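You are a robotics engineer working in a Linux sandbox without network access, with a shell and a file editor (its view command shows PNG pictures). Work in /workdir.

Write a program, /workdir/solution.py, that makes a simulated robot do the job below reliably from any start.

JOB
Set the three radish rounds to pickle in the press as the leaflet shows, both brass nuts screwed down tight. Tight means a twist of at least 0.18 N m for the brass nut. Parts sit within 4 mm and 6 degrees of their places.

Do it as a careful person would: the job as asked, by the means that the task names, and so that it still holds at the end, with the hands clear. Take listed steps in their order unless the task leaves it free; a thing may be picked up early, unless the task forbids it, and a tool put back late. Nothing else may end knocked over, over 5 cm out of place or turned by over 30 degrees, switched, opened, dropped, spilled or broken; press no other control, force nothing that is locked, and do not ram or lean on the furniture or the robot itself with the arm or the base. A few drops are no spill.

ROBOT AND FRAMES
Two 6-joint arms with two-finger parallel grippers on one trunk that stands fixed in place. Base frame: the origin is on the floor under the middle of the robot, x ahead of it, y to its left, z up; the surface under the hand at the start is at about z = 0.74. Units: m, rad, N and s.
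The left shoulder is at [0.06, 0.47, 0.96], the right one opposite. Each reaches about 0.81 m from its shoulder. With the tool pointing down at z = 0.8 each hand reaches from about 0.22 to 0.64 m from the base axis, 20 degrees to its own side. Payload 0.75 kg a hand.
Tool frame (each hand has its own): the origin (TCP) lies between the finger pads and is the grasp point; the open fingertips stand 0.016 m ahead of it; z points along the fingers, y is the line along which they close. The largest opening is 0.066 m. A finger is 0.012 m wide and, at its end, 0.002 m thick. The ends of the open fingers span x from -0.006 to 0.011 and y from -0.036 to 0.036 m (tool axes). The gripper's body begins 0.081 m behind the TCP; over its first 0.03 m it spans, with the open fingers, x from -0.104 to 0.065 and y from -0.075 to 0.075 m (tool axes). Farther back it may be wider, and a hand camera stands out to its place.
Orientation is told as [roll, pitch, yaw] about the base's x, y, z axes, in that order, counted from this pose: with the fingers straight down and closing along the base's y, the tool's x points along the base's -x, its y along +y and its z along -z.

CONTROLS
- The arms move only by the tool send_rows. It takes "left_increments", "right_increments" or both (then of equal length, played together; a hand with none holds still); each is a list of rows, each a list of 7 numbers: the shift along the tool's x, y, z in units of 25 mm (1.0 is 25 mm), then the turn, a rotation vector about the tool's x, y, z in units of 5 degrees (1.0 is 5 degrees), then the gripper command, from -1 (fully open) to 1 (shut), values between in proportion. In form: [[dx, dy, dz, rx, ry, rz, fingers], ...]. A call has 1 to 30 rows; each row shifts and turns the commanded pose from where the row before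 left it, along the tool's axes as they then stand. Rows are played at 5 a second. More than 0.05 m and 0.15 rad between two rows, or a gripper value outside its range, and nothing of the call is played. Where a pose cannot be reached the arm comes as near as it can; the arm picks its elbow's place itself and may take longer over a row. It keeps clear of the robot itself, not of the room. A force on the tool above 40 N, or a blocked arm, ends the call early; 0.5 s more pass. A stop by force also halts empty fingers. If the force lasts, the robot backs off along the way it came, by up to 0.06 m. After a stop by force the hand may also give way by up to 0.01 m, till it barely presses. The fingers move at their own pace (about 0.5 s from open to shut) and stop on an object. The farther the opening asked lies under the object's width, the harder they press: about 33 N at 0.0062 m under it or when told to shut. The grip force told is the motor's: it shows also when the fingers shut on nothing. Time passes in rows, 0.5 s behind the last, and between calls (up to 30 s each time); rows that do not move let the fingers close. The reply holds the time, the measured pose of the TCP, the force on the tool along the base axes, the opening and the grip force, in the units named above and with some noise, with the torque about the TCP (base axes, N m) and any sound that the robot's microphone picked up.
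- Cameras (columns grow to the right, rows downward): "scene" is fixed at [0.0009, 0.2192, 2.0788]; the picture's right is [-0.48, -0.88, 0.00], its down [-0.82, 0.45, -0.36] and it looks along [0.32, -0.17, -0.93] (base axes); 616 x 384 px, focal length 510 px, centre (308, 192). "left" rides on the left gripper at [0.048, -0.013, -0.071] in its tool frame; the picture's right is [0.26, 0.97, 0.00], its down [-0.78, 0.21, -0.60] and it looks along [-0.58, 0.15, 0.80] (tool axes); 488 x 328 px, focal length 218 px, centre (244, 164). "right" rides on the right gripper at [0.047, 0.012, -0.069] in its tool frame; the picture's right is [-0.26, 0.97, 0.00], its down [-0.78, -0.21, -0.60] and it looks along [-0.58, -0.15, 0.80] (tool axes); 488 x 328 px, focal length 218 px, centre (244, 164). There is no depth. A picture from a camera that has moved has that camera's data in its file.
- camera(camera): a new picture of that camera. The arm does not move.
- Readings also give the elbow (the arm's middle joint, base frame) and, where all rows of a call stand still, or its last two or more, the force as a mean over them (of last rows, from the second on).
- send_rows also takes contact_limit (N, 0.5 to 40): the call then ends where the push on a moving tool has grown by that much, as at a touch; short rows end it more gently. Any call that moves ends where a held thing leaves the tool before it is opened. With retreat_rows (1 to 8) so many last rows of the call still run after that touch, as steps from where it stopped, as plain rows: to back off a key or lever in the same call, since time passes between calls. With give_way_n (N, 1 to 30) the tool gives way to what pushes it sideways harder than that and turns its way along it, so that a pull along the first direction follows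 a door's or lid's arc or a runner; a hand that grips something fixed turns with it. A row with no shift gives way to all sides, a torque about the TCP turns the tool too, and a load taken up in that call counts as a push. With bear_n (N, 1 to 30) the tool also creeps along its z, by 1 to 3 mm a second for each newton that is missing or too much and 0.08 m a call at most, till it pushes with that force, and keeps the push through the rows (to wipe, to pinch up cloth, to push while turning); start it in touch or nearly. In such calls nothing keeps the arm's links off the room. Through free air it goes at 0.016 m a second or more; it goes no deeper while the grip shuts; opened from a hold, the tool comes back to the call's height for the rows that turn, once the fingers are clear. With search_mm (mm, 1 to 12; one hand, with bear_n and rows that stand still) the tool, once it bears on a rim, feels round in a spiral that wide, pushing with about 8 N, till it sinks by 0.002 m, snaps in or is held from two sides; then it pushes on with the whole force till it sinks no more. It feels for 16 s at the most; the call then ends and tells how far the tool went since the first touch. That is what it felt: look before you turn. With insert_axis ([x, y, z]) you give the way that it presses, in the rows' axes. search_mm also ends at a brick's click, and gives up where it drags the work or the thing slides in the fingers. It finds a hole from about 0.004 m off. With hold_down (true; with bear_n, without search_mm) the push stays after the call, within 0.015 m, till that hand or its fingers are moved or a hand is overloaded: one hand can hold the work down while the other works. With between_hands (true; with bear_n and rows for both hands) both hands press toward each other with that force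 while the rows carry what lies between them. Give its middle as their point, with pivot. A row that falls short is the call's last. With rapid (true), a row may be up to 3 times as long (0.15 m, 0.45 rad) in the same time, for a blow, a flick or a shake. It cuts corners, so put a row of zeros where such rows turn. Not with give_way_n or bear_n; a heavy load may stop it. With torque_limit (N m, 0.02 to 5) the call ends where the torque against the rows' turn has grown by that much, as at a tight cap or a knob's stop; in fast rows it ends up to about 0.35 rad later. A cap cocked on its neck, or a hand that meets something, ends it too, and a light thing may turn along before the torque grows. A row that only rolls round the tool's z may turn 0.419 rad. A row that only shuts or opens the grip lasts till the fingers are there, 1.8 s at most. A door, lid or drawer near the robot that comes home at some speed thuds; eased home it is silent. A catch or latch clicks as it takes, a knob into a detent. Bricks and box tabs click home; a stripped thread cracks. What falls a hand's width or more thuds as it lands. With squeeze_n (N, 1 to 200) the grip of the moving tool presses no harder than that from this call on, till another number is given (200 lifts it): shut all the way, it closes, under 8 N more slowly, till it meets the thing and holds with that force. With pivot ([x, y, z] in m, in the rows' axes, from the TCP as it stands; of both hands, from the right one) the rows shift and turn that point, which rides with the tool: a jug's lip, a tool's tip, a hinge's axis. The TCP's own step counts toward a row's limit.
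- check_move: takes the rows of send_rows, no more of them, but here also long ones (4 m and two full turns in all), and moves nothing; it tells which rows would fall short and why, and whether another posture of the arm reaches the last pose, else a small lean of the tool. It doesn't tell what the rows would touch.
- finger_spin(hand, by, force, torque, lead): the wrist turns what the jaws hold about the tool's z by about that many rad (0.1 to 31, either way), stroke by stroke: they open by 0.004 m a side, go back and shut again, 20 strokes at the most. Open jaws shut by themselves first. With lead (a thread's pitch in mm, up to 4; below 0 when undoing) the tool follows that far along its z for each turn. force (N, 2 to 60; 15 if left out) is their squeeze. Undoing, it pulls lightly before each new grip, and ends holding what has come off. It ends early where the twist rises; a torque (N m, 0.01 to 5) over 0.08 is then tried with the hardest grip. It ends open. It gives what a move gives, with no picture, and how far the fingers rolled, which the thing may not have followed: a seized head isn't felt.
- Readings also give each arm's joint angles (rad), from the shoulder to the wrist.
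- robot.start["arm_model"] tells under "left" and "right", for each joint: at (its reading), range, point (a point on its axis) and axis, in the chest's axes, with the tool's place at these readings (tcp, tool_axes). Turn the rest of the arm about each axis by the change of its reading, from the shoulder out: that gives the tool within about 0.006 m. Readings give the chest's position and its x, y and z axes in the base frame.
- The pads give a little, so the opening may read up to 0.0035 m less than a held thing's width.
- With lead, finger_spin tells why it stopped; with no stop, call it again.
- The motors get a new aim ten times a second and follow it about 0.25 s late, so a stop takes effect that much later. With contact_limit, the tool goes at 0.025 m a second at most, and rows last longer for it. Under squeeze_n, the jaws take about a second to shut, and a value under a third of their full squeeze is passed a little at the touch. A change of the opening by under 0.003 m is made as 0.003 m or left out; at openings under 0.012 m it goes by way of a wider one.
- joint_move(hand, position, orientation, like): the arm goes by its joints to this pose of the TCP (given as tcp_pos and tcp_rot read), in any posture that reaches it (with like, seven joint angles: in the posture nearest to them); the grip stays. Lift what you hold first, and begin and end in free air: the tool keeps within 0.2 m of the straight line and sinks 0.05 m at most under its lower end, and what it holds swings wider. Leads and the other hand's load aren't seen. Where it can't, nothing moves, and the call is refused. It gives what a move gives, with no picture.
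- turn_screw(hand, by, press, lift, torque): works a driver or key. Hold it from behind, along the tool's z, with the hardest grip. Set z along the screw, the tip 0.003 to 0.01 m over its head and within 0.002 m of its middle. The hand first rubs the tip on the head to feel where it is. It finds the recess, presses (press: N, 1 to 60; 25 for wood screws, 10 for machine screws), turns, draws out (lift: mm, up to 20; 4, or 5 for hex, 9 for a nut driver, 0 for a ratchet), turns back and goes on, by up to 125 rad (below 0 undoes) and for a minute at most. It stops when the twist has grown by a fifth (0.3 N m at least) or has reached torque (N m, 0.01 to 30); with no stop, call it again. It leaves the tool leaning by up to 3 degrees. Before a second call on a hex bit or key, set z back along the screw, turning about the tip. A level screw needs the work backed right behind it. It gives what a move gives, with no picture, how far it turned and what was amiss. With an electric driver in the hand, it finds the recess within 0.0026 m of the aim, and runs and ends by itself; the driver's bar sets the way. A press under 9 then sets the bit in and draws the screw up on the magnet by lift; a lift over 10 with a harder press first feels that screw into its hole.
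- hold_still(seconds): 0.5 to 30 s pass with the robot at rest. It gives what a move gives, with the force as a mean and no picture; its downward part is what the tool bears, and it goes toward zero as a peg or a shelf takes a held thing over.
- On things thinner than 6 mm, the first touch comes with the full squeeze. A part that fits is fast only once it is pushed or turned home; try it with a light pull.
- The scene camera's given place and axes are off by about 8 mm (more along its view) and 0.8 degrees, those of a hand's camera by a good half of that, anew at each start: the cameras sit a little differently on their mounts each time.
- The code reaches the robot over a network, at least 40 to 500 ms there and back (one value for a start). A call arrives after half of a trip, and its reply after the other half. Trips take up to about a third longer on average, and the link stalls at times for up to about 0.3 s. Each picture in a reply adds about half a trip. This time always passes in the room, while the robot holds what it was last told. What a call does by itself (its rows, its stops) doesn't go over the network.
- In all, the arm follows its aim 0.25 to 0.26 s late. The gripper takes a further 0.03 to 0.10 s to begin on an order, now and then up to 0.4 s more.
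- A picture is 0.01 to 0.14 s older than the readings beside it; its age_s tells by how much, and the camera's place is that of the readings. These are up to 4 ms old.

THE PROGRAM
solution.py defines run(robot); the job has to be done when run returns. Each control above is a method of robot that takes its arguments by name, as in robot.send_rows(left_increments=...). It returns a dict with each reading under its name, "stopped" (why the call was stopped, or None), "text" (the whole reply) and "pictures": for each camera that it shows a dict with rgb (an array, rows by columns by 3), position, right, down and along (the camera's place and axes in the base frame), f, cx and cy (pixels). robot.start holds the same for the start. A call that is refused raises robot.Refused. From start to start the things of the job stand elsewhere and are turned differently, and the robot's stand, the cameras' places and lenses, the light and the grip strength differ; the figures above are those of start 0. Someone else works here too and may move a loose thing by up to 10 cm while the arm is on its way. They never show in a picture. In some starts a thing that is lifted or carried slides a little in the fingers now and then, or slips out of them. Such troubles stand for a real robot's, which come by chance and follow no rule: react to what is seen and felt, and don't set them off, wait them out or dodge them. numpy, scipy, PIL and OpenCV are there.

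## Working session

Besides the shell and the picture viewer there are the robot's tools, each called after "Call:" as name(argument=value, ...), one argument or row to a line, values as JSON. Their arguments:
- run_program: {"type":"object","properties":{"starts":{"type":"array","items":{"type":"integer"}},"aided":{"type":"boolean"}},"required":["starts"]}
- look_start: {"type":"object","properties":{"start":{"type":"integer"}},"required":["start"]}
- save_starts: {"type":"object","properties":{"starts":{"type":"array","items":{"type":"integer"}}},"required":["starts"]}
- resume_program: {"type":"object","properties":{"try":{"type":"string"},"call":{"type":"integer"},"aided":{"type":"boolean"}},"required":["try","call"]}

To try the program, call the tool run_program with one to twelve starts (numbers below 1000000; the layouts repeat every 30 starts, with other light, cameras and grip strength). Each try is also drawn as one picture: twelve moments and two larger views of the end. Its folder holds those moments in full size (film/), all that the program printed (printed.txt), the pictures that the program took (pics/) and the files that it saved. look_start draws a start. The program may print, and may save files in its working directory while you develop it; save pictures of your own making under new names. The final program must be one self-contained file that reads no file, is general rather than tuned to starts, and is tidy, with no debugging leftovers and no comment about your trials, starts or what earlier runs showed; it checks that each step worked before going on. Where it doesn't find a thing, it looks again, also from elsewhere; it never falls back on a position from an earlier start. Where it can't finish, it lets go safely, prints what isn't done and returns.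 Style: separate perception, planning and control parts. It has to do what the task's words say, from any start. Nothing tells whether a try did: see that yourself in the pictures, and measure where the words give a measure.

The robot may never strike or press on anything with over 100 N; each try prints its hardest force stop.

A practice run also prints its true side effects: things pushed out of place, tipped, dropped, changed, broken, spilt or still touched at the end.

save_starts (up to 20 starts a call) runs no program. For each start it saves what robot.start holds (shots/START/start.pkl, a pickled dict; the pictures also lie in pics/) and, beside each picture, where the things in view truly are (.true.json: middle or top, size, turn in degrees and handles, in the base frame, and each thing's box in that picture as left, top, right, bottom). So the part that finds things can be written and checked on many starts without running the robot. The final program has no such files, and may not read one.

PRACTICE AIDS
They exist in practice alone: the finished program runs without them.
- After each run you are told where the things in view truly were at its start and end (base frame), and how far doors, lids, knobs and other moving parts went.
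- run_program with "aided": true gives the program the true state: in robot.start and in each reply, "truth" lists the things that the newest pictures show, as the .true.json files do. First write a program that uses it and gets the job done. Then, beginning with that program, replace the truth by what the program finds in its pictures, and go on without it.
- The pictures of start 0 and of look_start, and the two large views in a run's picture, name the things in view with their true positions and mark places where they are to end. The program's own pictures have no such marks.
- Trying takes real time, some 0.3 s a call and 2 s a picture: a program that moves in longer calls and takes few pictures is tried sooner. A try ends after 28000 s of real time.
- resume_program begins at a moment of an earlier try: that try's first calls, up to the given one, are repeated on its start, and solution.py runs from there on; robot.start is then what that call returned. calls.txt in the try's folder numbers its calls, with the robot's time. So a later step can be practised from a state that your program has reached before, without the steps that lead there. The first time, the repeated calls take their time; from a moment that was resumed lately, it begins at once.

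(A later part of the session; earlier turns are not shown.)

```bash
cd /workdir; cat src/32_survey* src/60_bench*
```

```text
# ======================================================================================
# Perception: finding things on the table
# ======================================================================================

BACK = 0.715  # the work area ends this far ahead
HOLD_DOUBT = spread(np.array([2.5, 1.0, 3.0]), np.array([1.5, 3.0, 1.5]))  # along the tool's axes


class Raster:
    """Square cells over the work area; rows run along x and columns along y."""

    ORIGIN, EXTENT = np.array([0.12, -0.66]), np.array([0.72, 1.32])

    def __init__(self, cell):
        self.cell = cell
        self.shape = tuple(np.round(self.EXTENT / cell).astype(int))

    def points(self, z):
        cells = np.dstack(np.indices(self.shape))
        return np.dstack([self.ORIGIN + (cells + 0.5) * self.cell, np.full(self.shape, z)])

    def cells(self, points):
        cells = ((points[..., :2] - self.ORIGIN) / self.cell).astype(np.int32)
        return cells[..., 0].clip(0, self.shape[0] - 1), cells[..., 1].clip(0, self.shape[1] - 1)

    def hull(self, points):
        cells = (points[:, :2] - self.ORIGIN) / self.cell - 0.5
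        return cv2.convexHull(np.round(cells[:, ::-1]).astype(np.int32))

    def resampled(self, image):
        return cv2.resize(image.astype(np.float32), self.shape[::-1], interpolation=cv2.INTER_NEAREST)

    def disc(self, radius):
        return cv2.getStructuringElement(cv2.MORPH_ELLIPSE, (2 * round(radius / self.cell) + 1,) * 2)


def ramp(values, low, high):
    return np.clip((values - low) / (high - low), 0, 1).astype(np.float32)


class TopView:
    """A picture laid flat on the table, with its colours told relative to the table's."""

    RASTER, LEVEL = Raster(0.003), TABLE_Z + 0.014

    def __init__(self, picture):
        self.picture = picture
        self.points = self.RASTER.points(self.LEVEL)
        pixels = picture.project(np.eye(4), self.points)
        self.seen = sample(picture.blocked, pixels) == 0
        logs = np.log(sample(cv2.GaussianBlur(picture.rgb, (0, 0), 0.7), pixels) + 8)
        colours = np.dstack([logs[..., 0] - logs[..., 1], logs[..., 2] - logs[..., 1], logs[..., 1]])
        middle = (np.abs(self.points[..., :2] - [0.49, 0]) < [0.2, 0.33]).all(2) & self.seen
        pale = colours[middle & (colours[..., 2] > 4.5) & (colours[..., 0] < 0.04)]
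        table = np.median(pale, axis=0) if len(pale) else np.zeros(3)
        red, blue, light = np.moveaxis(colours - table, 2, 0)
        self.whiteness = (blue + light).astype(np.float32)
        self.classes = {
            "brown": ramp(red, 0.14, 0.26) * ramp(-light, 0.1, 0.22),
            "green": ramp(-red, 0.2, 0.35) * ramp(-blue, 0.15, 0.3),
            "tan": ramp(red - blue, 0.1, 0.25) * ramp(light, -0.45, -0.3) * ramp(red, -0.06, 0),
            "gold": ramp(-blue, 0.33, 0.5) * ramp(red, -0.2, -0.05) * ramp(light, -0.8, -0.55),
            "blue": ramp(blue - red, 0.18, 0.3) * ramp(blue, 0.02, 0.12),
        }
        painted = (np.abs(red) < 0.085) & (np.abs(blue) < 0.11) & (np.abs(light + 0.15) < 0.5)
        wooden = (np.abs(red - 0.1) < 0.1) & (np.abs(blue + 0.2) < 0.2) & (np.abs(light) < 0.35)
        smooth = np.hypot(*np.gradient(self.whiteness)) < 0.035
        self.table = (painted | wooden & (self.points[..., 1] < 0)) & smooth & self.seen
        self.top = self._table_top(painted & self.seen)
        reach = np.min([np.linalg.norm(self.points[..., :2] - s[:2], axis=2)
                        for s in SHOULDER.values()], axis=0)
        self.area = (self.top > 0) & self.seen & (reach < 0.80) & (self.points[..., 0] < 0.76)

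    def _table_top(self, painted):
        """The hull of the broad patches that have the table's colour."""
        painted = cv2.morphologyEx(painted.astype(np.uint8), cv2.MORPH_OPEN, self.RASTER.disc(0.012))
        _, labels, stats, _ = cv2.connectedComponentsWithStats(painted)
        broad = self.points[(painted > 0) & (stats[labels, cv2.CC_STAT_AREA] > 600)]
        top = np.zeros_like(painted)
        return cv2.fillConvexPoly(top, self.RASTER.hull(broad), 1) if len(broad) else top

    def _mean(self, image, stencil):
        stencil = stencil.astype(np.float32) / stencil.sum()
        seen = self.seen.astype(np.float32)
        return cv2.filter2D(image * seen, -1, stencil) / np.maximum(cv2.filter2D(seen, -1, stencil), 0.6)

    def _scores(self, shape, yaw):
        """How well the shape, so turned, matches at each cell."""
        half = math.ceil((shape.size[0] / 2 + 0.03) / self.RASTER.cell)
        offsets = (np.dstack(np.indices((2 * half + 1,) * 2)) - half) * self.RASTER.cell
        local = offsets @ rot_z(yaw)[:2, :2]
        outside = ((np.abs(local) - shape.size[:2] / 2).max(2) if shape.symmetry
                   else np.linalg.norm(local, axis=2) - shape.size[0] / 2)
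        inside, ring = outside < -0.002, (outside > 0.003) & (outside < 0.012)
        if shape is RADISH:
            sector = np.arctan2(local[..., 1], local[..., 0]) // (math.pi / 3)
            around = np.sort([self._mean(self.whiteness, ring & (sector == k)) for k in range(-3, 3)], 0)
            contrast = self._mean(self.whiteness, inside) - (around[-1] + around[-2]) / 2
            return 4 * np.minimum(contrast, self._mean(self.whiteness, inside) + 0.2)
        if shape is TUB:
            inside &= (np.abs(local) > [0.09, 0.046]).any(2)
        image = self.classes[CUE_NAMES[shape.cue[0]]]
        return self._mean(image, inside) - self._mean(image, ring)

    def candidates(self, shape, count):
        """Where the shape may lie, the most likely first, as points at LEVEL and turns."""
        yaws = np.arange(0, shape.symmetry or 0.01, math.pi / 24)
        scores = np.array([self._scores(shape, yaw) for yaw in yaws])
        best, found = scores.max(0) * self.area, []
        while len(found) < count and best.max() > 0.22:
            cell = np.unravel_index(best.argmax(), best.shape)
            found.append((self.points[cell], yaws[scores[:, cell[0], cell[1]].argmax()]))
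            best[np.linalg.norm(self.points - self.points[cell], axis=2) < 0.7 * shape.size[1]] = 0
        return found


class Thing:
    """A part on the table; seat is its pose along the tub's axes once it is in place."""

    def __init__(self, shape, T=None):
        self.shape, self.pose, self.seat = shape, T, None
        self.stopovers = 0

    @property
    def position(self):
        return self.pose[:3, 3]


def resting_doubt(shape, shift_mm, turn_deg):
    """Covariance of a thing that lies flat; a round one may lean on the board's edge."""
    height, tilt = (1.5, 0.6) if shape.symmetry else (3.0, 5.0)
    return spread(np.array([shift_mm, shift_mm, height]), np.array([tilt, tilt, turn_deg]))


def fit_in_hand(picture, shape, tool, hold, widths):
    """Fit a held thing; a wider search is believed only if it does clearly better."""
    doubt, best = carried(HOLD_DOUBT, tool, tool @ hold), None
    for width in widths:
        sighting = fit(picture, shape, tool @ hold, width ** 2 * doubt)
        if best is None or sighting.count > 1.08 * best.count + 3:
            best = sighting
        if best.support > 0.92:
            break
    return best


class World:
    """Where the parts are, where the table is bare, and where other things stand."""

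    def __init__(self):
        self.tub, self.grid, self.plate = Thing(TUB), Thing(GRID), Thing(PLATE)
        self.bar, self.board = Thing(BAR), Thing(BOARD)
        self.radishes, self.nuts = [Thing(RADISH) for _ in range(3)], [Thing(NUT) for _ in range(2)]
        self.things = [self.tub, self.board, self.grid, self.plate, self.bar, *self.radishes, *self.nuts]
        self.bare = self.clutter = None

    def others(self, *excluded):
        return [(t.shape, t.pose) for t in self.things if t.pose is not None and t not in excluded]

    def missing(self):
        return [t for t in self.things if t.pose is None and t is not self.board]

    def loose_within(self, points, *excluded):
        """The parts, not yet in place, that reach into the hull of these points; nearest first."""
        def outline(corners):
            return cv2.convexHull(np.float32(corners[:, :2] / MM))

        loose = [t for t in self.things[2:] if t.pose is not None and t.seat is None and t not in excluded and
                 cv2.intersectConvexConvex(outline(points), outline(apply(t.pose, t.shape.corners)))[0]]
        return sorted(loose, key=lambda t: np.linalg.norm(t.position - points.mean(0)))

    def place(self, thing, T):
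        """Set the pose of a thing; the tub keeps its x axis to the left, and takes its contents along."""
        thing.pose = T @ turn_pose(math.pi) if thing is self.tub and T[1, 0] < 0 else T
        for seated in self.things:
            if thing is self.tub and seated.seat is not None:
                seated.pose = thing.pose @ seated.seat

    def level_under(self, point, *excluded):
        """Height of whatever a thing with its middle over this point would rest on."""
        tops = [(T[2, 3], shape.top_at(apply(inverse(T), point)))
                for shape, T in self.others(*excluded) if shape.symmetry]
        return max((base + top for base, top in tops if top), default=TABLE_Z)

    def resting(self, thing):
        """A thing's pose without the tilt and the height that one viewpoint has made out."""
        level = TABLE_Z if thing.shape in (TUB, BOARD) else self.level_under(thing.position, thing)
        return flat_pose(*thing.position[:2], yaw_of(thing.pose), level)

    def lay_flat(self, thing):
        self.place(thing, self.resting(thing))

    def _confirm(self, view, thing, point, yaw):
        """Fit the thing at a candidate place; None if the picture does not bear it out."""
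        eye, shape = view.picture.place[:3, 3], thing.shape
        level = TABLE_Z if shape in (TUB, BOARD) else self.level_under(point, thing)
        top = level + shape.centres[0, 2] + shape.slabs[0, 2]
        x, y, _ = eye + (point - eye) * (eye[2] - top) / (eye[2] - point[2])
        sighting = fit(view.picture, shape, flat_pose(x, y, yaw, level),
                       resting_doubt(shape, 6, 4), self.others(thing), tries=2)
        return sighting if sighting.support > 0.45 and sighting.count >= 12 else None

    def search(self, picture, wanted):
        """Find those of the wanted things that have no pose."""
        view = TopView(picture)
        for shape in dict.fromkeys(t.shape for t in wanted if t.pose is None):
            kin = [t for t in self.things if t.shape is shape]
            for point, yaw in view.candidates(shape, len(kin) + 2):
                thing = next((t for t in kin if t.pose is None and t in wanted), None)
                sighting = thing and self._confirm(view, thing, point, yaw)
                if sighting and all(np.linalg.norm((t.pose - sighting.pose)[:2, 3]) > 0.7 * shape.size[0]
                                    for t in kin if t.pose is not None):
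                    self.place(thing, sighting.pose)

    def renew(self, picture):
        """Drop the poses that the picture does not bear out, and search for those things."""
        for thing in self.things:
            if thing.pose is not None and thing.seat is None:
                sighting = fit(picture, thing.shape, thing.pose, resting_doubt(thing.shape, 5, 3),
                               self.others(thing), tries=1)
                if sighting.support < 0.45 or sighting.count < 12:
                    thing.pose = None
                elif np.abs(apply(sighting.pose - thing.pose, thing.shape.corners)).max() > 0.006:
                    self.place(thing, sighting.pose)
        self.search(picture, self.things)

    def chart(self, picture):
        """Take what is neither table nor one of the parts for clutter to be kept clear of."""
        view = TopView(picture)
        parts, eye = np.zeros_like(view.top), picture.place[:3, 3]
        for shape, T in self.others():
            corners = apply(T, shape.corners)
            thrown = eye + (corners - eye) * (eye[2] - view.LEVEL) / (eye[2] - corners[:, 2:])
            cv2.fillConvexPoly(parts, view.RASTER.hull(np.vstack([corners, thrown])), 1)
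        ahead = view.points[..., 0]
        clutter = ~view.table & ((view.top > 0) | (ahead > 0.36))
        clutter = cv2.morphologyEx(clutter.astype(np.uint8), cv2.MORPH_CLOSE, view.RASTER.disc(0.006))
        clutter[cv2.dilate(parts, view.RASTER.disc(0.012)) > 0] = 0
        clutter = cv2.morphologyEx(clutter, cv2.MORPH_OPEN, view.RASTER.disc(0.015))
        depth = cv2.distanceTransform(clutter, cv2.DIST_L2, 3) * view.RASTER.cell
        # One picture gives no heights: broad things count as taller, and the back as a wall.
        self.clutter = np.maximum(clutter * (TABLE_Z + 0.055 + 0.3 * depth), TABLE_Z + 1.5 * (ahead - BACK))
        self.bare = (view.top > 0) & (self.clutter <= TABLE_Z)


def scene_picture(record, correction=np.eye(4)):
    return Picture(record["rgb"], correction @ told_place(record), told_lens(record))


def scene_correction(record, rough_tub, tub):
    """The motion of the scene camera that makes it agree with the hands about the tub."""
    picture = scene_picture(record)
    doubt = carried(spread(np.array([8, 8, 20]), 0.8), picture.place, rough_tub)
    seen = fit(picture, TUB, rough_tub, doubt / 4 + resting_doubt(TUB, 3, 1)).pose
    level = flat_pose(*seen[:2, 3], yaw_of(seen), seen[2, 3])
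    return flat_pose(*tub[:2, 3], yaw_of(tub)) @ inverse(level)


# ======================================================================================
# Control: moving about the table and looking at it
# ======================================================================================

class Bench:
    """Both arms, of which one works at a time, and what the cameras tell of the table."""

    # Swing and lean (degrees) and distance of the views from which an arm is calibrated.
    CALIBRATION_VIEWS = ((90, 45, 0.42), (-60, 45, 0.42), (-80, 15, 0.25), (110, 15, 0.25))
    # Places on a hand's own side, and its swing, from which the table is searched.
    SCAN_VIEWS = ((0.45, 0.3, 0), (0.58, 0.08, -60), (0.58, 0.08, 90), (0.35, 0.08, 0))

    def __init__(self, robot):
        self.robot, self.world = robot, World()
        self.arms = {hand: Arm(robot, hand) for hand in SIDE}
        self.models = {hand: arm.model for hand, arm in self.arms.items()}
        self.parked, self.correction = set(), np.eye(4)

    def travel(self, arm, goal):
        arm.follow(route(arm.model, Terrain(self.world, arm.load), moving_points(arm), arm.tool,
                         within_reach(arm.model, goal), 0.025 if arm.load else 0.04))

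    def park(self, *hands):
        for hand in sorted(set(hands) - self.parked):
            if self.world.clutter is not None:
                self.travel(self.arms[hand], park_pose(hand))
            self.arms[hand].jump(park_pose(hand))
            self.parked.add(hand)

    def use(self, hand):
        self.park(*(other for other in SIDE if other != hand))
        self.parked.discard(hand)
        return self.arms[hand]

    def overview(self):
        self.park(*SIDE)
        return self.robot.camera(camera="scene")["pictures"]["scene"]

    def _calibrate(self, swung):
        """One round of views; tells whether they showed enough, with the tub standing still."""
        world, record = self.world, self.overview()
        world.tub.pose = None
        world.search(scene_picture(record), [world.tub])
        self.scan([world.tub])
        if world.tub.pose is None:
            return False
        calibration = Calibration(self.models, world.tub.pose)
        for hand in SIDE:
            arm, shots = self.use(hand), []
            for swing, lean, distance in self.CALIBRATION_VIEWS:
                shots.append(self.glance(arm, world.tub.position + 0.04 * UP, swing + swung, lean, distance))
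            if not calibration.add_fingers(shots) or sum(calibration.add(shot, TUB, 0.55) for shot in shots) < 3:
                return False
        self.correction, later = (scene_correction(r, world.tub.pose, calibration.tub)
                                  for r in (record, self.overview()))
        world.place(world.tub, calibration.tub)
        return np.abs(apply((later - self.correction) @ calibration.tub, TUB.corners))[:, :2].max() < 0.005

    def calibrate(self):
        if not any(self._calibrate(swung) for swung in (0, -15, 15, -30)):
            raise Setback("the cameras do not show the tub well enough")

    def glance(self, arm, point, swing, lean, distance):
        """A shot of a point from well above all that stands on the table."""
        view = view_pose(arm.hand, point, *np.radians([swing, lean]), distance)
        arm.follow(joint_path(arm.true_joints, joints_for(arm.hand, within_reach(arm.model, view)), 0.04))
        return arm.shoot()

    def scan(self, wanted):
        """Search with the hands' cameras for those things that have no pose yet."""
        for hand, (ahead, aside, swing) in itertools.product(SIDE, self.SCAN_VIEWS):
            if any(thing.pose is None for thing in wanted):
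                arm = self.use(hand)
                shot = self.glance(arm, np.array([ahead, -aside * SIDE[hand], TABLE_Z]), swing, 25, 0.36)
                self.world.search(arm.model.picture(shot), wanted)
        self.park(*SIDE)

    def survey(self):
        """Find everything that is not yet in the tub afresh."""
        world, picture = self.world, scene_picture(self.overview(), self.correction)
        world.renew(picture)
        self.scan(world.missing())
        world.chart(picture)

    def picture(self, arm, widths=(0.25, 1.0, 2.5)):
        """A picture from the hand; what the hand holds is placed in it."""
        picture = arm.model.picture(arm.shoot())
        if arm.load:
            tool, thing = picture.place @ inverse(arm.model.mount), arm.load
            sighting = fit_in_hand(picture, thing.shape, tool, arm.hold, widths)
            if sighting.support < 0.3:
                raise Setback(f"the {thing.shape.name} has shifted in the fingers")
            thing.pose, arm.hold = sighting.pose, inverse(tool) @ sighting.pose
        return picture

    def locate(self, picture, thing, doubt):
        """Correct the pose of a thing that lies about where it is expected."""
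        sighting = fit(picture, thing.shape, thing.pose, doubt, self.world.others(thing))
        if sighting.support < 0.5 or sighting.count < 12:
            raise Setback(f"the {thing.shape.name} is not where it was")
        self.world.place(thing, sighting.pose)

    def look(self, arm, thing, near, focus=np.eye(4)):
        """Find a thing from the place round this tool pose that shows it best; returns the picture."""
        self.world.lay_flat(thing)
        self.travel(arm, vantage(self.world, arm, thing, near, focus))
        picture = self.picture(arm)
        self.locate(picture, thing, resting_doubt(thing.shape, 6, 4))
        return picture

    def look_again(self, arm, thing, shift_mm=1.5):
        """Refine a pose that was just found, if enough of the thing shows from here."""
        picture = self.picture(arm)
        if len(telling_edges(picture, thing.shape, thing.pose, self.world.others(thing))) >= 25:
            self.locate(picture, thing, (shift_mm / 1.5) ** 2 * resting_doubt(thing.shape, 1.5, 0.6))
```

```bash
cd /workdir; cat src/40_* src/41_* src/42_* src/43_*
```

```text
# ======================================================================================
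# Planning: poses that a hand can reach
# ======================================================================================

def bearing(hand, point):
    """Direction of a point as seen from the shoulder."""
    return math.atan2(*(point[:2] - SHOULDER[hand][:2])[::-1])


def tool_turn(facing, lean=0.0, toward=None):
    """The camera looks along facing; the fingers lean from the vertical toward a direction."""
    toward = facing if toward is None else toward
    return rot_exp(lean * heading(toward - math.pi / 2)) @ rot_z(facing) @ POINTING_DOWN


def reach_slack(model, T):
    """How far the arm is from its limits at one pose or a stack of poses (rad)."""
    q1, q2, q3, q4, q5, q6 = np.moveaxis(joints_for(model.hand, T) - model.offsets, -1, 0)
    return np.min([1.16 - q2, (q3 - 0.56) / 2, 2.6 - q3, 2.0 - np.abs(q1), 1.9 - np.abs(q4),
                   (q5 - 0.15) / 2, 2.12 - q5, 2.85 - np.abs(q6)], axis=0)


def within_reach(model, T):
    """T, drawn back toward the shoulder as far as the elbow needs."""
    while (joints_for(model.hand, T) - model.offsets)[2] < 0.62:
        T = shifted(T, -0.003 * heading(bearing(model.hand, wrist_of(T))))
    return T


def park_pose(hand):
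    position = np.array([0.27, -0.60 * SIDE[hand], 1.05])
    return pose(position, tool_turn(0.0))


def view_pose(hand, point, swing, lean, distance):
    """A tool pose whose camera sees the point beside the fingertips."""
    outward = bearing(hand, point)
    R = tool_turn(outward + SIDE[hand] * swing, lean, outward)
    sight = unit([-0.3, -0.1 * SIDE[hand], 1.0])
    return pose(point - R @ (CAMERA_MOUNT[hand][:3, 3] + distance * sight), R)


def easing(length):
    """Shares of a way that is so many rows long, with the last rows slowing down."""
    left = np.r_[np.arange(math.ceil(length - 0.6) - 1, -1, -1) + 0.6, 0.15]
    return np.r_[1 - left[left < length] / max(length, 1e-6), 1.0]


def straight_path(hand, start, goal, pace):
    step = difference(start, goal)
    length = max(np.linalg.norm(step[:3]) / pace, np.linalg.norm(step[3:]) / (4 * pace))
    return [joints_for(hand, blend(start, goal, share)) for share in easing(length)]


def joint_path(start, goal, pace):
    length = max(np.linalg.norm((goal - start)[:3]) * 0.5 / pace,
                 np.linalg.norm((goal - start)[3:]) / (3.5 * pace))
    return [start + share * (goal - start) for share in easing(length)]


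# ======================================================================================
# Planning: the room that a hand needs
# ======================================================================================

def box_points(low, high, spacing):
    """Points on the faces of a box."""
    axes = [np.linspace(a, b, 2 + int((b - a) / spacing)) for a, b in zip(low, high)]
    points = np.array(list(itertools.product(*axes)))
    return points[((points == low) | (points == high)).any(1)]


@functools.lru_cache(maxsize=None)
def hand_points(hand, opening):
    """Points on a hand, in its tool frame; all but the fingers are taken a little too large."""
    points = []
    for behind_tip in (0, 5, 10, 16, 22, 29, 36, 44, 53, 62, 72):
        flare = max(behind_tip - 44, 0) * 0.4
        for x in np.linspace(-4 - 0.172 * behind_tip - flare, 9 + 0.243 * behind_tip + flare / 4, 4):
            for y in opening / MM / 2 + np.array([0, min(1.7 + 0.455 * behind_tip, 24)]):
                points += [(x, y, 16 - behind_tip), (x, -y, 16 - behind_tip)]
    camera_y = CAMERA_MOUNT[hand][1, 3] / MM
    rail = box_points((-32, -79, -100), (32, 79, -66), 13)
    camera = box_points((34, camera_y - 16, -100), (66, camera_y + 16, -54), 13)
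    housing = box_points((-119, -29, -139), (-32, 29, -80), 15)
    wrist = [circle(84, 14)[0] - depth * UP for depth in range(115, 220, 20)]
    return np.vstack([points, rail, camera, housing, *wrist]) * MM


def underside_points(shape):
    half = shape.size / 2
    if not shape.symmetry:
        return np.vstack([circle(shape.size[0], 16)[0], circle(half[0], 6)[0]])
    return box_points((-half[0], -half[1], 0), (half[0], half[1], 0), 0.009)


def moving_points(arm):
    """Points on the open hand and under what it holds."""
    points = hand_points(arm.hand, FULL_OPENING)
    return np.vstack([points, apply(arm.hold, underside_points(arm.load.shape))]) if arm.load else points


class Terrain:
    """The heights of all that stands on the table, but for some excluded things."""

    RASTER = Raster(0.001)
    MARGINS = (0.0, 0.002, 0.004, 0.007, 0.012)

    def __init__(self, world, *excluded):
        solids = [apply(T, corners) for shape, T in world.others(*excluded)
                  for corners in shape.footprints]
        heights = np.full(self.RASTER.shape, TABLE_Z, np.float32)
        for corners in sorted(solids, key=lambda corners: corners[:, 2].max()):
            cv2.fillConvexPoly(heights, self.RASTER.hull(corners), corners[:, 2].max())
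        self.heights = np.maximum(heights, self.RASTER.resampled(world.clutter))
        self.bare = self.RASTER.resampled(world.bare) > 0
        self.layers = [cv2.dilate(self.heights, self.RASTER.disc(m)) for m in self.MARGINS]

    def reserve(self, points):
        """Nothing is to be put down within the hull of these points."""
        self.bare = cv2.fillConvexPoly(self.bare.astype(np.uint8), self.RASTER.hull(points), 0) > 0

    def room(self, tools, points):
        """For each tool pose, the widest margin that its points keep; below 0 if they collide."""
        placed = apply_all(tools, points)
        cells = self.RASTER.cells(placed)
        cleared = sum((placed[..., 2] > layer[cells]).all(1) for layer in self.layers)
        return np.r_[-1.0, self.MARGINS][cleared]

    def crowding(self, shape, poses, margin):
        """For each pose of a thing, how much of it lacks this margin of free, level ground."""
        free = (self.bare & (np.abs(self.heights - poses[0, 2, 3]) < 0.003)).astype(np.uint8)
        gaps = cv2.distanceTransform(free, cv2.DIST_L2, 3) * self.RASTER.cell
        cells = self.RASTER.cells(apply_all(poses, underside_points(shape)))
        return np.maximum(1 - gaps[cells] / margin, 0).sum(1)


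def route(model, terrain, points, start, goal, pace):
    """Joint angles that lead from start to goal, up and over whatever lies between."""
    for level in np.arange(min(start[2, 3], goal[2, 3]), 1.1, 0.015):
        ends = [T if T[2, 3] >= level else within_reach(model, raised(T, level - T[2, 3]))
                for T in (start, goal)]
        first, last = joints_for(model.hand, np.array(ends))
        tools = np.array([forward(model.hand, q) for q in np.linspace(first, last, 40)])
        if terrain.room(raised(tools, -0.018), points).min() >= Terrain.MARGINS[-1]:
            break
    path = joint_path(first, last, pace)
    if ends[0] is not start:
        path = straight_path(model.hand, start, ends[0], 0.6 * pace) + path
    if ends[1] is not goal:
        path += straight_path(model.hand, ends[1], goal, 0.6 * pace)
    return path


def vantage(world, arm, thing, near, focus):
    """The tool pose, turned like near and not far from it, that tells best where the thing is.

    The focus is the pose, along the thing's axes, that matters the most.
    """
    offsets = np.array(list(itertools.product(*[np.arange(-0.12, 0.13, 0.03)] * 2, (0.02, 0.045, 0.08))))
    tools = shifted(near, offsets)
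    room = Terrain(world, arm.load).room(raised(tools, -0.015), moving_points(arm))
    usable = (reach_slack(arm.model, tools) > 0.01) & (room >= Terrain.MARGINS[-1])
    picture, shape = arm.blank_picture(), thing.shape
    stiffness = np.linalg.inv(resting_doubt(shape, 6, 4))

    def cost(k):
        picture.place = tools[k] @ arm.model.mount
        others = world.others(thing, arm.load) + ([(arm.load.shape, tools[k] @ arm.hold)] if arm.load else [])
        index = telling_edges(picture, shape, thing.pose, others)
        if len(index) < 20:
            return np.inf
        J = edge_jacobian(picture, thing.pose, shape.point[index],
                          edge_frames(picture, shape, thing.pose, index)[1])
        variance = np.diag(carried(np.linalg.inv(J.T @ J / 9 + stiffness), np.eye(4), focus))
        doubt = math.sqrt(variance[:2].sum() + bool(shape.symmetry) * variance[5] * 0.1 ** 2)
        return doubt + 0.012 * np.linalg.norm(offsets[k] - 0.035 * UP)

    return tools[min(np.flatnonzero(usable), key=cost)] if usable.any() else raised(near, 0.045)


# ======================================================================================
# Planning: how each part can be held, and where it belongs
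# ======================================================================================

PINCH = np.array([2.5, 0.0, 8.0]) * MM  # the point of the tool that is put on a grip's spot
# Shut fingers that slide a thing: how far they lean, and how far the hand is swung (degrees).
PRESS_STYLES = [(0, 0), (20, 0), (33, 0), (40, 0), (47, 0),
                *((lean, side * swing) for lean, swing in ((34, 90), (40, 90), (40, 30), (47, 60))
                  for side in (-1, 1))]
LEANS = (-30, -25, -20, -15, -8, 0, 8, 15, 20, 25, 30, 35, 40, 45)


class Grips:
    """Tool poses along a thing's own axes. The fingers always close level."""

    def __init__(self, shape, spots, facings, width, squeeze):
        styles = list(itertools.product(spots, np.radians(facings), np.radians(LEANS)))
        turns = [tool_turn(facing, lean) for _, facing, lean in styles]
        self.poses = np.array([pose(np.array(spot) * MM - R @ PINCH, R)
                               for (spot, _, _), R in zip(styles, turns)])
        self.spots = np.array([spot for spot, _, _ in styles]) * MM
        self.leans = np.array([lean for _, _, lean in styles])
        self.costs = 0.6 * self.leans ** 2 + 8 * np.linalg.norm(self.spots[:, :2], axis=1)
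        self.turns = np.array([turn_pose(yaw) for yaw in
                               np.arange(0, 6.28, shape.symmetry or math.pi / 12)])
        self.width, self.squeeze = width * MM, squeeze


GRIPS = {
    GRID: Grips(GRID, [(28, y, 18) for y in (-20, -10, 0, 10, 20)], (-90, 90), 4, 30),
    RADISH: Grips(RADISH, [(0, 0, 20)], (0,), 46, 12),
    PLATE: Grips(PLATE, [(x, 0, 25) for x in (-22, -11, 0, 11, 22)], (0,), 26, 30),
    BAR: Grips(BAR, [(x, 0, 11) for x in (-POST_X, -72, -35, 0, 35, 72)], (0,), 32, 40),
    NUT: Grips(NUT, [(-1.5, 0, 10.5), (0, 0, 14)], (0,), 28, 40),
    POST: Grips(POST, [(0, 0, 50), (0, 0, 77)], (0,), 18, 40),
}

# A seat lies along the tub's axes; a part enters it from so high, and styles tells which grips do.
Seat = namedtuple("Seat", "name shape pose entry styles")


def seat(name, shape, x, z, entry, styles=True):
    return Seat(name, shape, pose(np.array([x, 0, z]) * MM), (entry - z) * MM, styles)


GRID_SEAT = seat("the grid in the tub", GRID, 0, 22, 66)
RADISH_SEATS = [seat(f"a radish round in bay {k + 2}", RADISH, 56 * k, 27, 66) for k in (0, -1, 1)]
PLATE_SEAT = seat("the plate on the rounds", PLATE, 0, 49, 66)
BAR_SEAT = seat("the bar on the posts", BAR, 0, 89, 117,
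                (GRIPS[BAR].leans >= 0) & (GRIPS[BAR].spots[:, 0] < -0.1))
NUT_SEATS = [seat(f"nut {k + 1} screwed tight", NUT, POST_X * side, 105, 117,
                  (GRIPS[NUT].leans == 0) & (GRIPS[NUT].spots[:, 2] < 0.012))
             for k, side in enumerate((-1, 1))]


# ======================================================================================
# Planning: the next move that brings a part nearer to its seat
# ======================================================================================

# The hand takes the thing at thing.pose @ turn @ grip and lets it go at target @ grip.
Carry = namedtuple("Carry", "merit thing hand grip turn opening target seat")
Option = namedtuple("Option", "merit turn")
Slide = namedtuple("Slide", "thing hand press shift")
Drag = namedtuple("Drag", "hand post grip shift")

TUB_REACH = (0.475, 0.008)  # no farther ahead and aside, each hand gets straight over its post
BOARD_LEEWAY = 0.028


def flood(regions, source):
    """Steps from the source cell to each cell, where each step keeps within one of the regions."""
    steps = np.full(regions[0].shape, np.inf)
    steps[source] = 0
    for count in range(1, sum(steps.shape)):
        kernel = cv2.getStructuringElement(cv2.MORPH_CROSS if count % 2 else cv2.MORPH_RECT, (3, 3))
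        for region in regions:
            front = cv2.dilate((region & (steps < count)).astype(np.uint8), kernel) > 0
            steps[front & region & np.isinf(steps)] = count
    return steps


def upright(T):
    return flat_pose(*T[:2, 3], yaw_of(T), T[2, 3])


def widened(points, margin):
    return np.vstack([points + offset for offset in circle(2 * margin, 8)[0]])


class Planner:
    """Chooses hands, grips and stopovers by the reach and the room that they leave."""

    def __init__(self, world, models):
        self.world, self.models = world, models
        self.random = np.random.default_rng(0)
        self.board_moved = False  # it is eased aside once at the most
        self.tub_rest, self.tub_moves = None, 0  # where the tub was last left, and the moves since

    def _merits(self, hand, terrain, shape, T, opening, rise=0.05):
        """Merit of each grip (rows) at each turn that leaves the thing the same (columns)."""
        grips, model = GRIPS[shape], self.models[hand]
        tools = (T @ grips.turns)[None] @ grips.poses[:, None]
        slack = np.minimum(reach_slack(model, tools), reach_slack(model, raised(tools, rise)))
        room = np.full(slack.shape, -1.0)
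        room[slack > 0] = terrain.room(tools[slack > 0], hand_points(hand, opening))
        merits = np.minimum(slack / 0.08, 1) + 0.1 * slack + 14 * np.sqrt(np.abs(room))
        return np.where(room < 0, -np.inf, merits - grips.costs[:, None] / 2)

    def _options(self, terrain, shape, T, opening, rise=0.05, styles=True):
        """For each hand and grip: its merit at the best of those turns, and that turn."""
        merits = np.array([self._merits(hand, terrain, shape, T, opening, rise) for hand in SIDE])
        return Option(np.where(styles, merits.max(2), -np.inf), merits.argmax(2))

    def _seat_options(self, terrain, seat):
        return self._options(terrain, seat.shape, self.world.tub.pose @ seat.pose,
                             GRIPS[seat.shape].width + 0.002, seat.entry + 0.005, seat.styles)

    def _pick_options(self, terrain, thing):
        """Open wide where there is room, else narrowly."""
        found = []
        for gap, cost in ((0.016, 0.0), (0.007, 0.6)):
            opening = GRIPS[thing.shape].width + gap
            option = self._options(terrain, thing.shape, self.world.resting(thing), opening)
            found.append((Option(option.merit - cost, option.turn), opening))
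        return found

    @staticmethod
    def _pairing(first, second):
        """Merits of holding on from one pose to the other; the worse end counts the more."""
        return np.minimum(first.merit, second.merit) + (first.merit + second.merit) / 2

    def _carry(self, thing, picks, place, target, seat=None):
        grips, carries = GRIPS[thing.shape], []
        for pick, opening in picks:
            merits = self._pairing(pick, place)
            best = np.unravel_index(merits.argmax(), merits.shape)
            carries.append(Carry(merits[best], thing, list(SIDE)[best[0]], grips.poses[best[1]],
                                 grips.turns[pick.turn[best]], opening,
                                 target @ grips.turns[place.turn[best]], seat))
        return self._best(carries)

    @staticmethod
    def _best(carries):
        return max((c for c in carries if c and c.merit > -np.inf), key=lambda c: c.merit, default=None)

    def direct(self, thing, seat):
        terrain = Terrain(self.world, thing)
        return self._carry(thing, self._pick_options(terrain, thing), self._seat_options(terrain, seat),
                           self.world.tub.pose @ seat.pose, seat)

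    def _free_spots(self, terrain, thing):
        """Poses on the table or the board at which the thing would lie well clear of all else."""
        places = list(itertools.product(np.arange(0.24, 0.64, 0.015), np.arange(-0.4, 0.41, 0.015)))
        yaws = np.arange(0, thing.shape.symmetry or 0.1, math.pi / 8)
        spots = []
        for level, margin in ((TABLE_Z, 0.016), (TABLE_Z + BOARD.size[2], 0.008)):
            poses = np.array([flat_pose(x, y, yaw, level) for x, y in places for yaw in yaws])
            spots += list(poses[terrain.crowding(thing.shape, poses, margin) == 0])
        return [spots[k] for k in self.random.permutation(len(spots))[:300]]

    def stopover(self, thing, seat=None, keep_off=None):
        """A carry to a free spot: one from which the seat is reached, or one off the given points."""
        terrain, shape = Terrain(self.world, thing), thing.shape
        if keep_off is not None:
            terrain.reserve(keep_off)
        picks = self._pick_options(terrain, thing)
        if not any(np.isfinite(pick.merit).any() for pick, _ in picks):
            return None
        onward, carries = seat and self._seat_options(terrain, seat), []
        for spot in self._free_spots(terrain, thing):
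            place = self._options(terrain, shape, spot, picks[0][1])
            carry = self._carry(thing, picks, place, spot)
            if carry:
                legs = sorted((carry.merit, self._pairing(place, onward if seat else place).max()))
                way = np.linalg.norm(spot[:3, 3] - thing.position)
                carries.append(carry._replace(merit=0.8 * legs[0] + 0.2 * legs[1] - way - 0.8))
        return self._best(carries)

    def rest_for(self, arm):
        """A free spot nearby on which the hand can put down its load, as it now holds it."""
        thing, grips = arm.load, GRIPS[arm.load.shape]
        terrain = Terrain(self.world, thing)
        spots = (np.array(self._free_spots(terrain, thing))[:, None] @ grips.turns).reshape(-1, 4, 4)
        tools = spots @ inverse(arm.hold)
        slack = np.minimum(reach_slack(arm.model, tools), reach_slack(arm.model, raised(tools, 0.05)))
        room = terrain.room(raised(tools, 0.004), hand_points(arm.hand, grips.width + 0.016))
        ways = np.linalg.norm((tools - arm.tool)[:, :3], axis=(1, 2))
        return spots[np.argmax(np.minimum(slack, 0.08) * 20 + 2 * np.sign(room) + 80 * room.clip(0) - 0.3 * ways)]

    def _presses(self, thing, shifts, passable):
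        """Ways to put shut fingertips on top of the thing, and at which shifts each is feasible."""
        shape, presses, feasible = thing.shape, [], []
        around = Terrain(self.world, thing)
        itself = Terrain(self.world, *(t for t in self.world.things if t is not thing))
        spots = np.array(list(itertools.product((0, -1, 1), (0, -1, 1), (0,))), float)
        spots = (spots if shape.symmetry else unit(spots)) * (shape.size / 2 - 0.011)
        for spot, (lean, swing), hand in itertools.product(spots, np.radians(PRESS_STYLES), SIDE):
            point = apply(thing.pose, spot + shape.top_at(spot) * UP)
            R = tool_turn(bearing(hand, point) + swing, lean, bearing(hand, point))
            press = pose(point - R @ [PINCH[0], 0, FINGERTIP], R)
            press = raised(press, np.abs(R[2, :2]) @ [0.0065, 0.0022])
            if itself.room(raised(press, 0.003)[None], hand_points(hand, 0.0)) > 0:
                tools, model = shifted(press, shifts), self.models[hand]
                fine = passable & (reach_slack(model, raised(tools, -0.012)) > 0.005)
                fine &= reach_slack(model, raised(tools, 0.03)) > 0
                fine[fine] = around.room(raised(tools[fine], 0.003), hand_points(hand, 0.0)) >= 0.004
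                presses.append((hand, press))
                feasible.append(fine)
        return presses, np.array(feasible)

    def slide(self, thing, seat):
        """A straight slide toward the nearest place from which the thing can be carried home."""
        terrain, shape, half = Terrain(self.world, thing), thing.shape, 26
        here, cells = (half, half), np.dstack(np.indices((2 * half + 1,) * 2))
        shifts = (cells - here) @ np.eye(2, 3) * 0.01
        poses = shifted(flat_pose(*thing.position[:2], yaw_of(thing.pose)), shifts)
        crowding = terrain.crowding(shape, poses.reshape(-1, 4, 4), 0.008).reshape(poses.shape[:2])
        presses, feasible = self._presses(thing, shifts, crowding <= crowding[here] + 0.5)
        regions = [feasible[[hand == other for other, _ in presses]].any(0) for hand in SIDE]
        way, onward = flood(regions, here), self._seat_options(terrain, seat)
        merits = np.full(way.shape, -np.inf)
        for cell in map(tuple, cells[np.isfinite(way) & (crowding == 0) & (cells.sum(2) % 2 == 0)]):
            pick = self._options(terrain, shape, poses[cell], GRIPS[shape].width + 0.016)
            merits[cell] = self._pairing(pick, onward).max() - 0.04 * way[cell]
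        if np.isinf(merits.max()):
            return None
        rest = flood(regions, np.unravel_index(merits.argmax(), merits.shape))
        for cell in sorted(map(tuple, cells[rest < rest[here] - 1]), key=lambda c: rest[c] + 0.3 * way[c]):
            rows, columns = np.round(np.linspace(here, cell, 2 * half)).astype(int).T
            for k in np.flatnonzero(feasible[:, rows, columns].all(1)):
                return Slide(thing, *presses[k], shifts[cell])
        return None

    def unblock(self, thing):
        """A carry that takes a loose neighbour away from the thing."""
        around = widened(apply(thing.pose, thing.shape.corners), 0.09)
        for other in self.world.loose_within(around, thing):
            carry = self.stopover(other, keep_off=around)
            if carry:
                return carry
        return None

    def candidates(self, seat):
        """The loose parts that may go on a seat; of two nuts, the one that lies on its side."""
        loose = [t for t in self.world.things if t.shape is seat.shape and t.pose is not None and t.seat is None]
        if seat.shape is NUT:
            side = (self.world.tub.pose[:3, :3] @ seat.pose[:3, 3])[1]
            return sorted(loose, key=lambda t: side * t.position[1])[-1:]
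        return loose

    def toward(self, seat):
        """The best move toward putting a part on the seat."""
        things = self.candidates(seat)
        if not things:
            return None
        direct = self._best(self.direct(thing, seat) for thing in things)
        if direct and direct.merit > 2.8:
            return direct
        if np.isinf(self._seat_options(Terrain(self.world), seat).merit.max()):
            return None
        return (self._best([direct, *(self.stopover(thing, seat) for thing in things)])
                or next(filter(None, (self.slide(thing, seat) for thing in things)), None)
                or self.unblock(things[0]))

    def _tub_place(self, tub):
        """The place for the tub between the arms, and how far the board keeps it from there."""
        posts = np.array([(tub @ post)[:2, 3] for post in POST_PLACES])
        posts[:, 0] = np.minimum(posts[:, 0], TUB_REACH[0])
        place = flat_pose(posts[:, 0].mean(), np.clip(tub[1, 3], -TUB_REACH[1], TUB_REACH[1]),
                          math.atan2(*(posts[1] - posts[0])[::-1]), tub[2, 3])
        terrain = Terrain(self.world, *(t for t in self.world.things if t is not self.world.board))
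        allowed = terrain.crowding(TUB, tub[None], 0.006)[0] + 0.5
        for short in np.arange(0, 0.08, 0.004):
            lane = np.array([blend(tub, shifted(place, [short, 0, 0]), k / 5) for k in range(1, 6)])
            if terrain.crowding(TUB, lane, 0.006).max() <= allowed:
                return lane[-1], short
        return place, 0.0

    def _board_slide(self, distance):
        shifts = np.linspace(0, [-min(distance, BOARD_LEEWAY), 0, 0], 4)
        presses, feasible = self._presses(self.world.board, shifts, np.ones(4, bool))
        usable = np.flatnonzero(feasible.all(1))
        return Slide(self.world.board, *presses[usable[0]], shifts[-1]) if len(usable) else None

    def _tub_move(self):
        """The next move that brings the tub within easy reach of both arms; None once it is."""
        tub = self.world.tub
        place, short = self._tub_place(upright(tub.pose))
        if short > 0.01 and not self.board_moved:
            self.board_moved = True
            return self._board_slide(short + 0.004) or self._tub_move()
        if max(np.linalg.norm(((place - tub.pose) @ post)[:2, 3]) for post in POST_PLACES) < 0.009:
            return None
        lane = np.vstack([apply(T, TUB.footprints[0]) for T in (tub.pose, place)])
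        for thing in self.world.loose_within(lane, tub):
            carry = self.stopover(thing, keep_off=widened(lane, 0.02))
            if carry:
                return carry
        with_tub, without = Terrain(self.world), Terrain(self.world, tub)
        grips, drags = GRIPS[POST], []
        for post, hand in itertools.product(POST_PLACES, SIDE):
            start = upright(tub.pose) @ post
            shift = (place @ post - start)[:3, 3]
            merits = np.minimum(self._merits(hand, with_tub, POST, start, grips.width + 0.016),
                                self._merits(hand, without, POST, shifted(start, shift), grips.width))
            style, turn = np.unravel_index(merits.argmax(), merits.shape)
            pulling = shift @ unit(start[:3, 3] - tub.position)
            if merits.max() > -np.inf and np.linalg.norm(shift) > 0.005:
                drags.append((pulling + np.linalg.norm(shift) + 0.001 * merits.max(),
                              Drag(hand, post, grips.turns[turn] @ grips.poses[style], shift)))
        return max(drags, key=lambda drag: drag[0])[1] if drags else None

    def next_move(self, seat):
        """First the tub is brought near, and the nuts out from behind it before it is built up."""
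        tub = self.world.tub
        if self.tub_rest is None or np.abs(apply(tub.pose - self.tub_rest, TUB.corners)).max() > 0.015:
            move = self._tub_move() if self.tub_moves < 8 else None
            if move:
                self.tub_moves += 1
                return move
            self.tub_rest, self.tub_moves = tub.pose, 0
        for nut_seat in NUT_SEATS if seat is PLATE_SEAT else ():
            move = self.toward(nut_seat)
            if isinstance(move, Carry) and move.seat is None and move.thing.stopovers < 2:
                return move
        return self.toward(seat)
```

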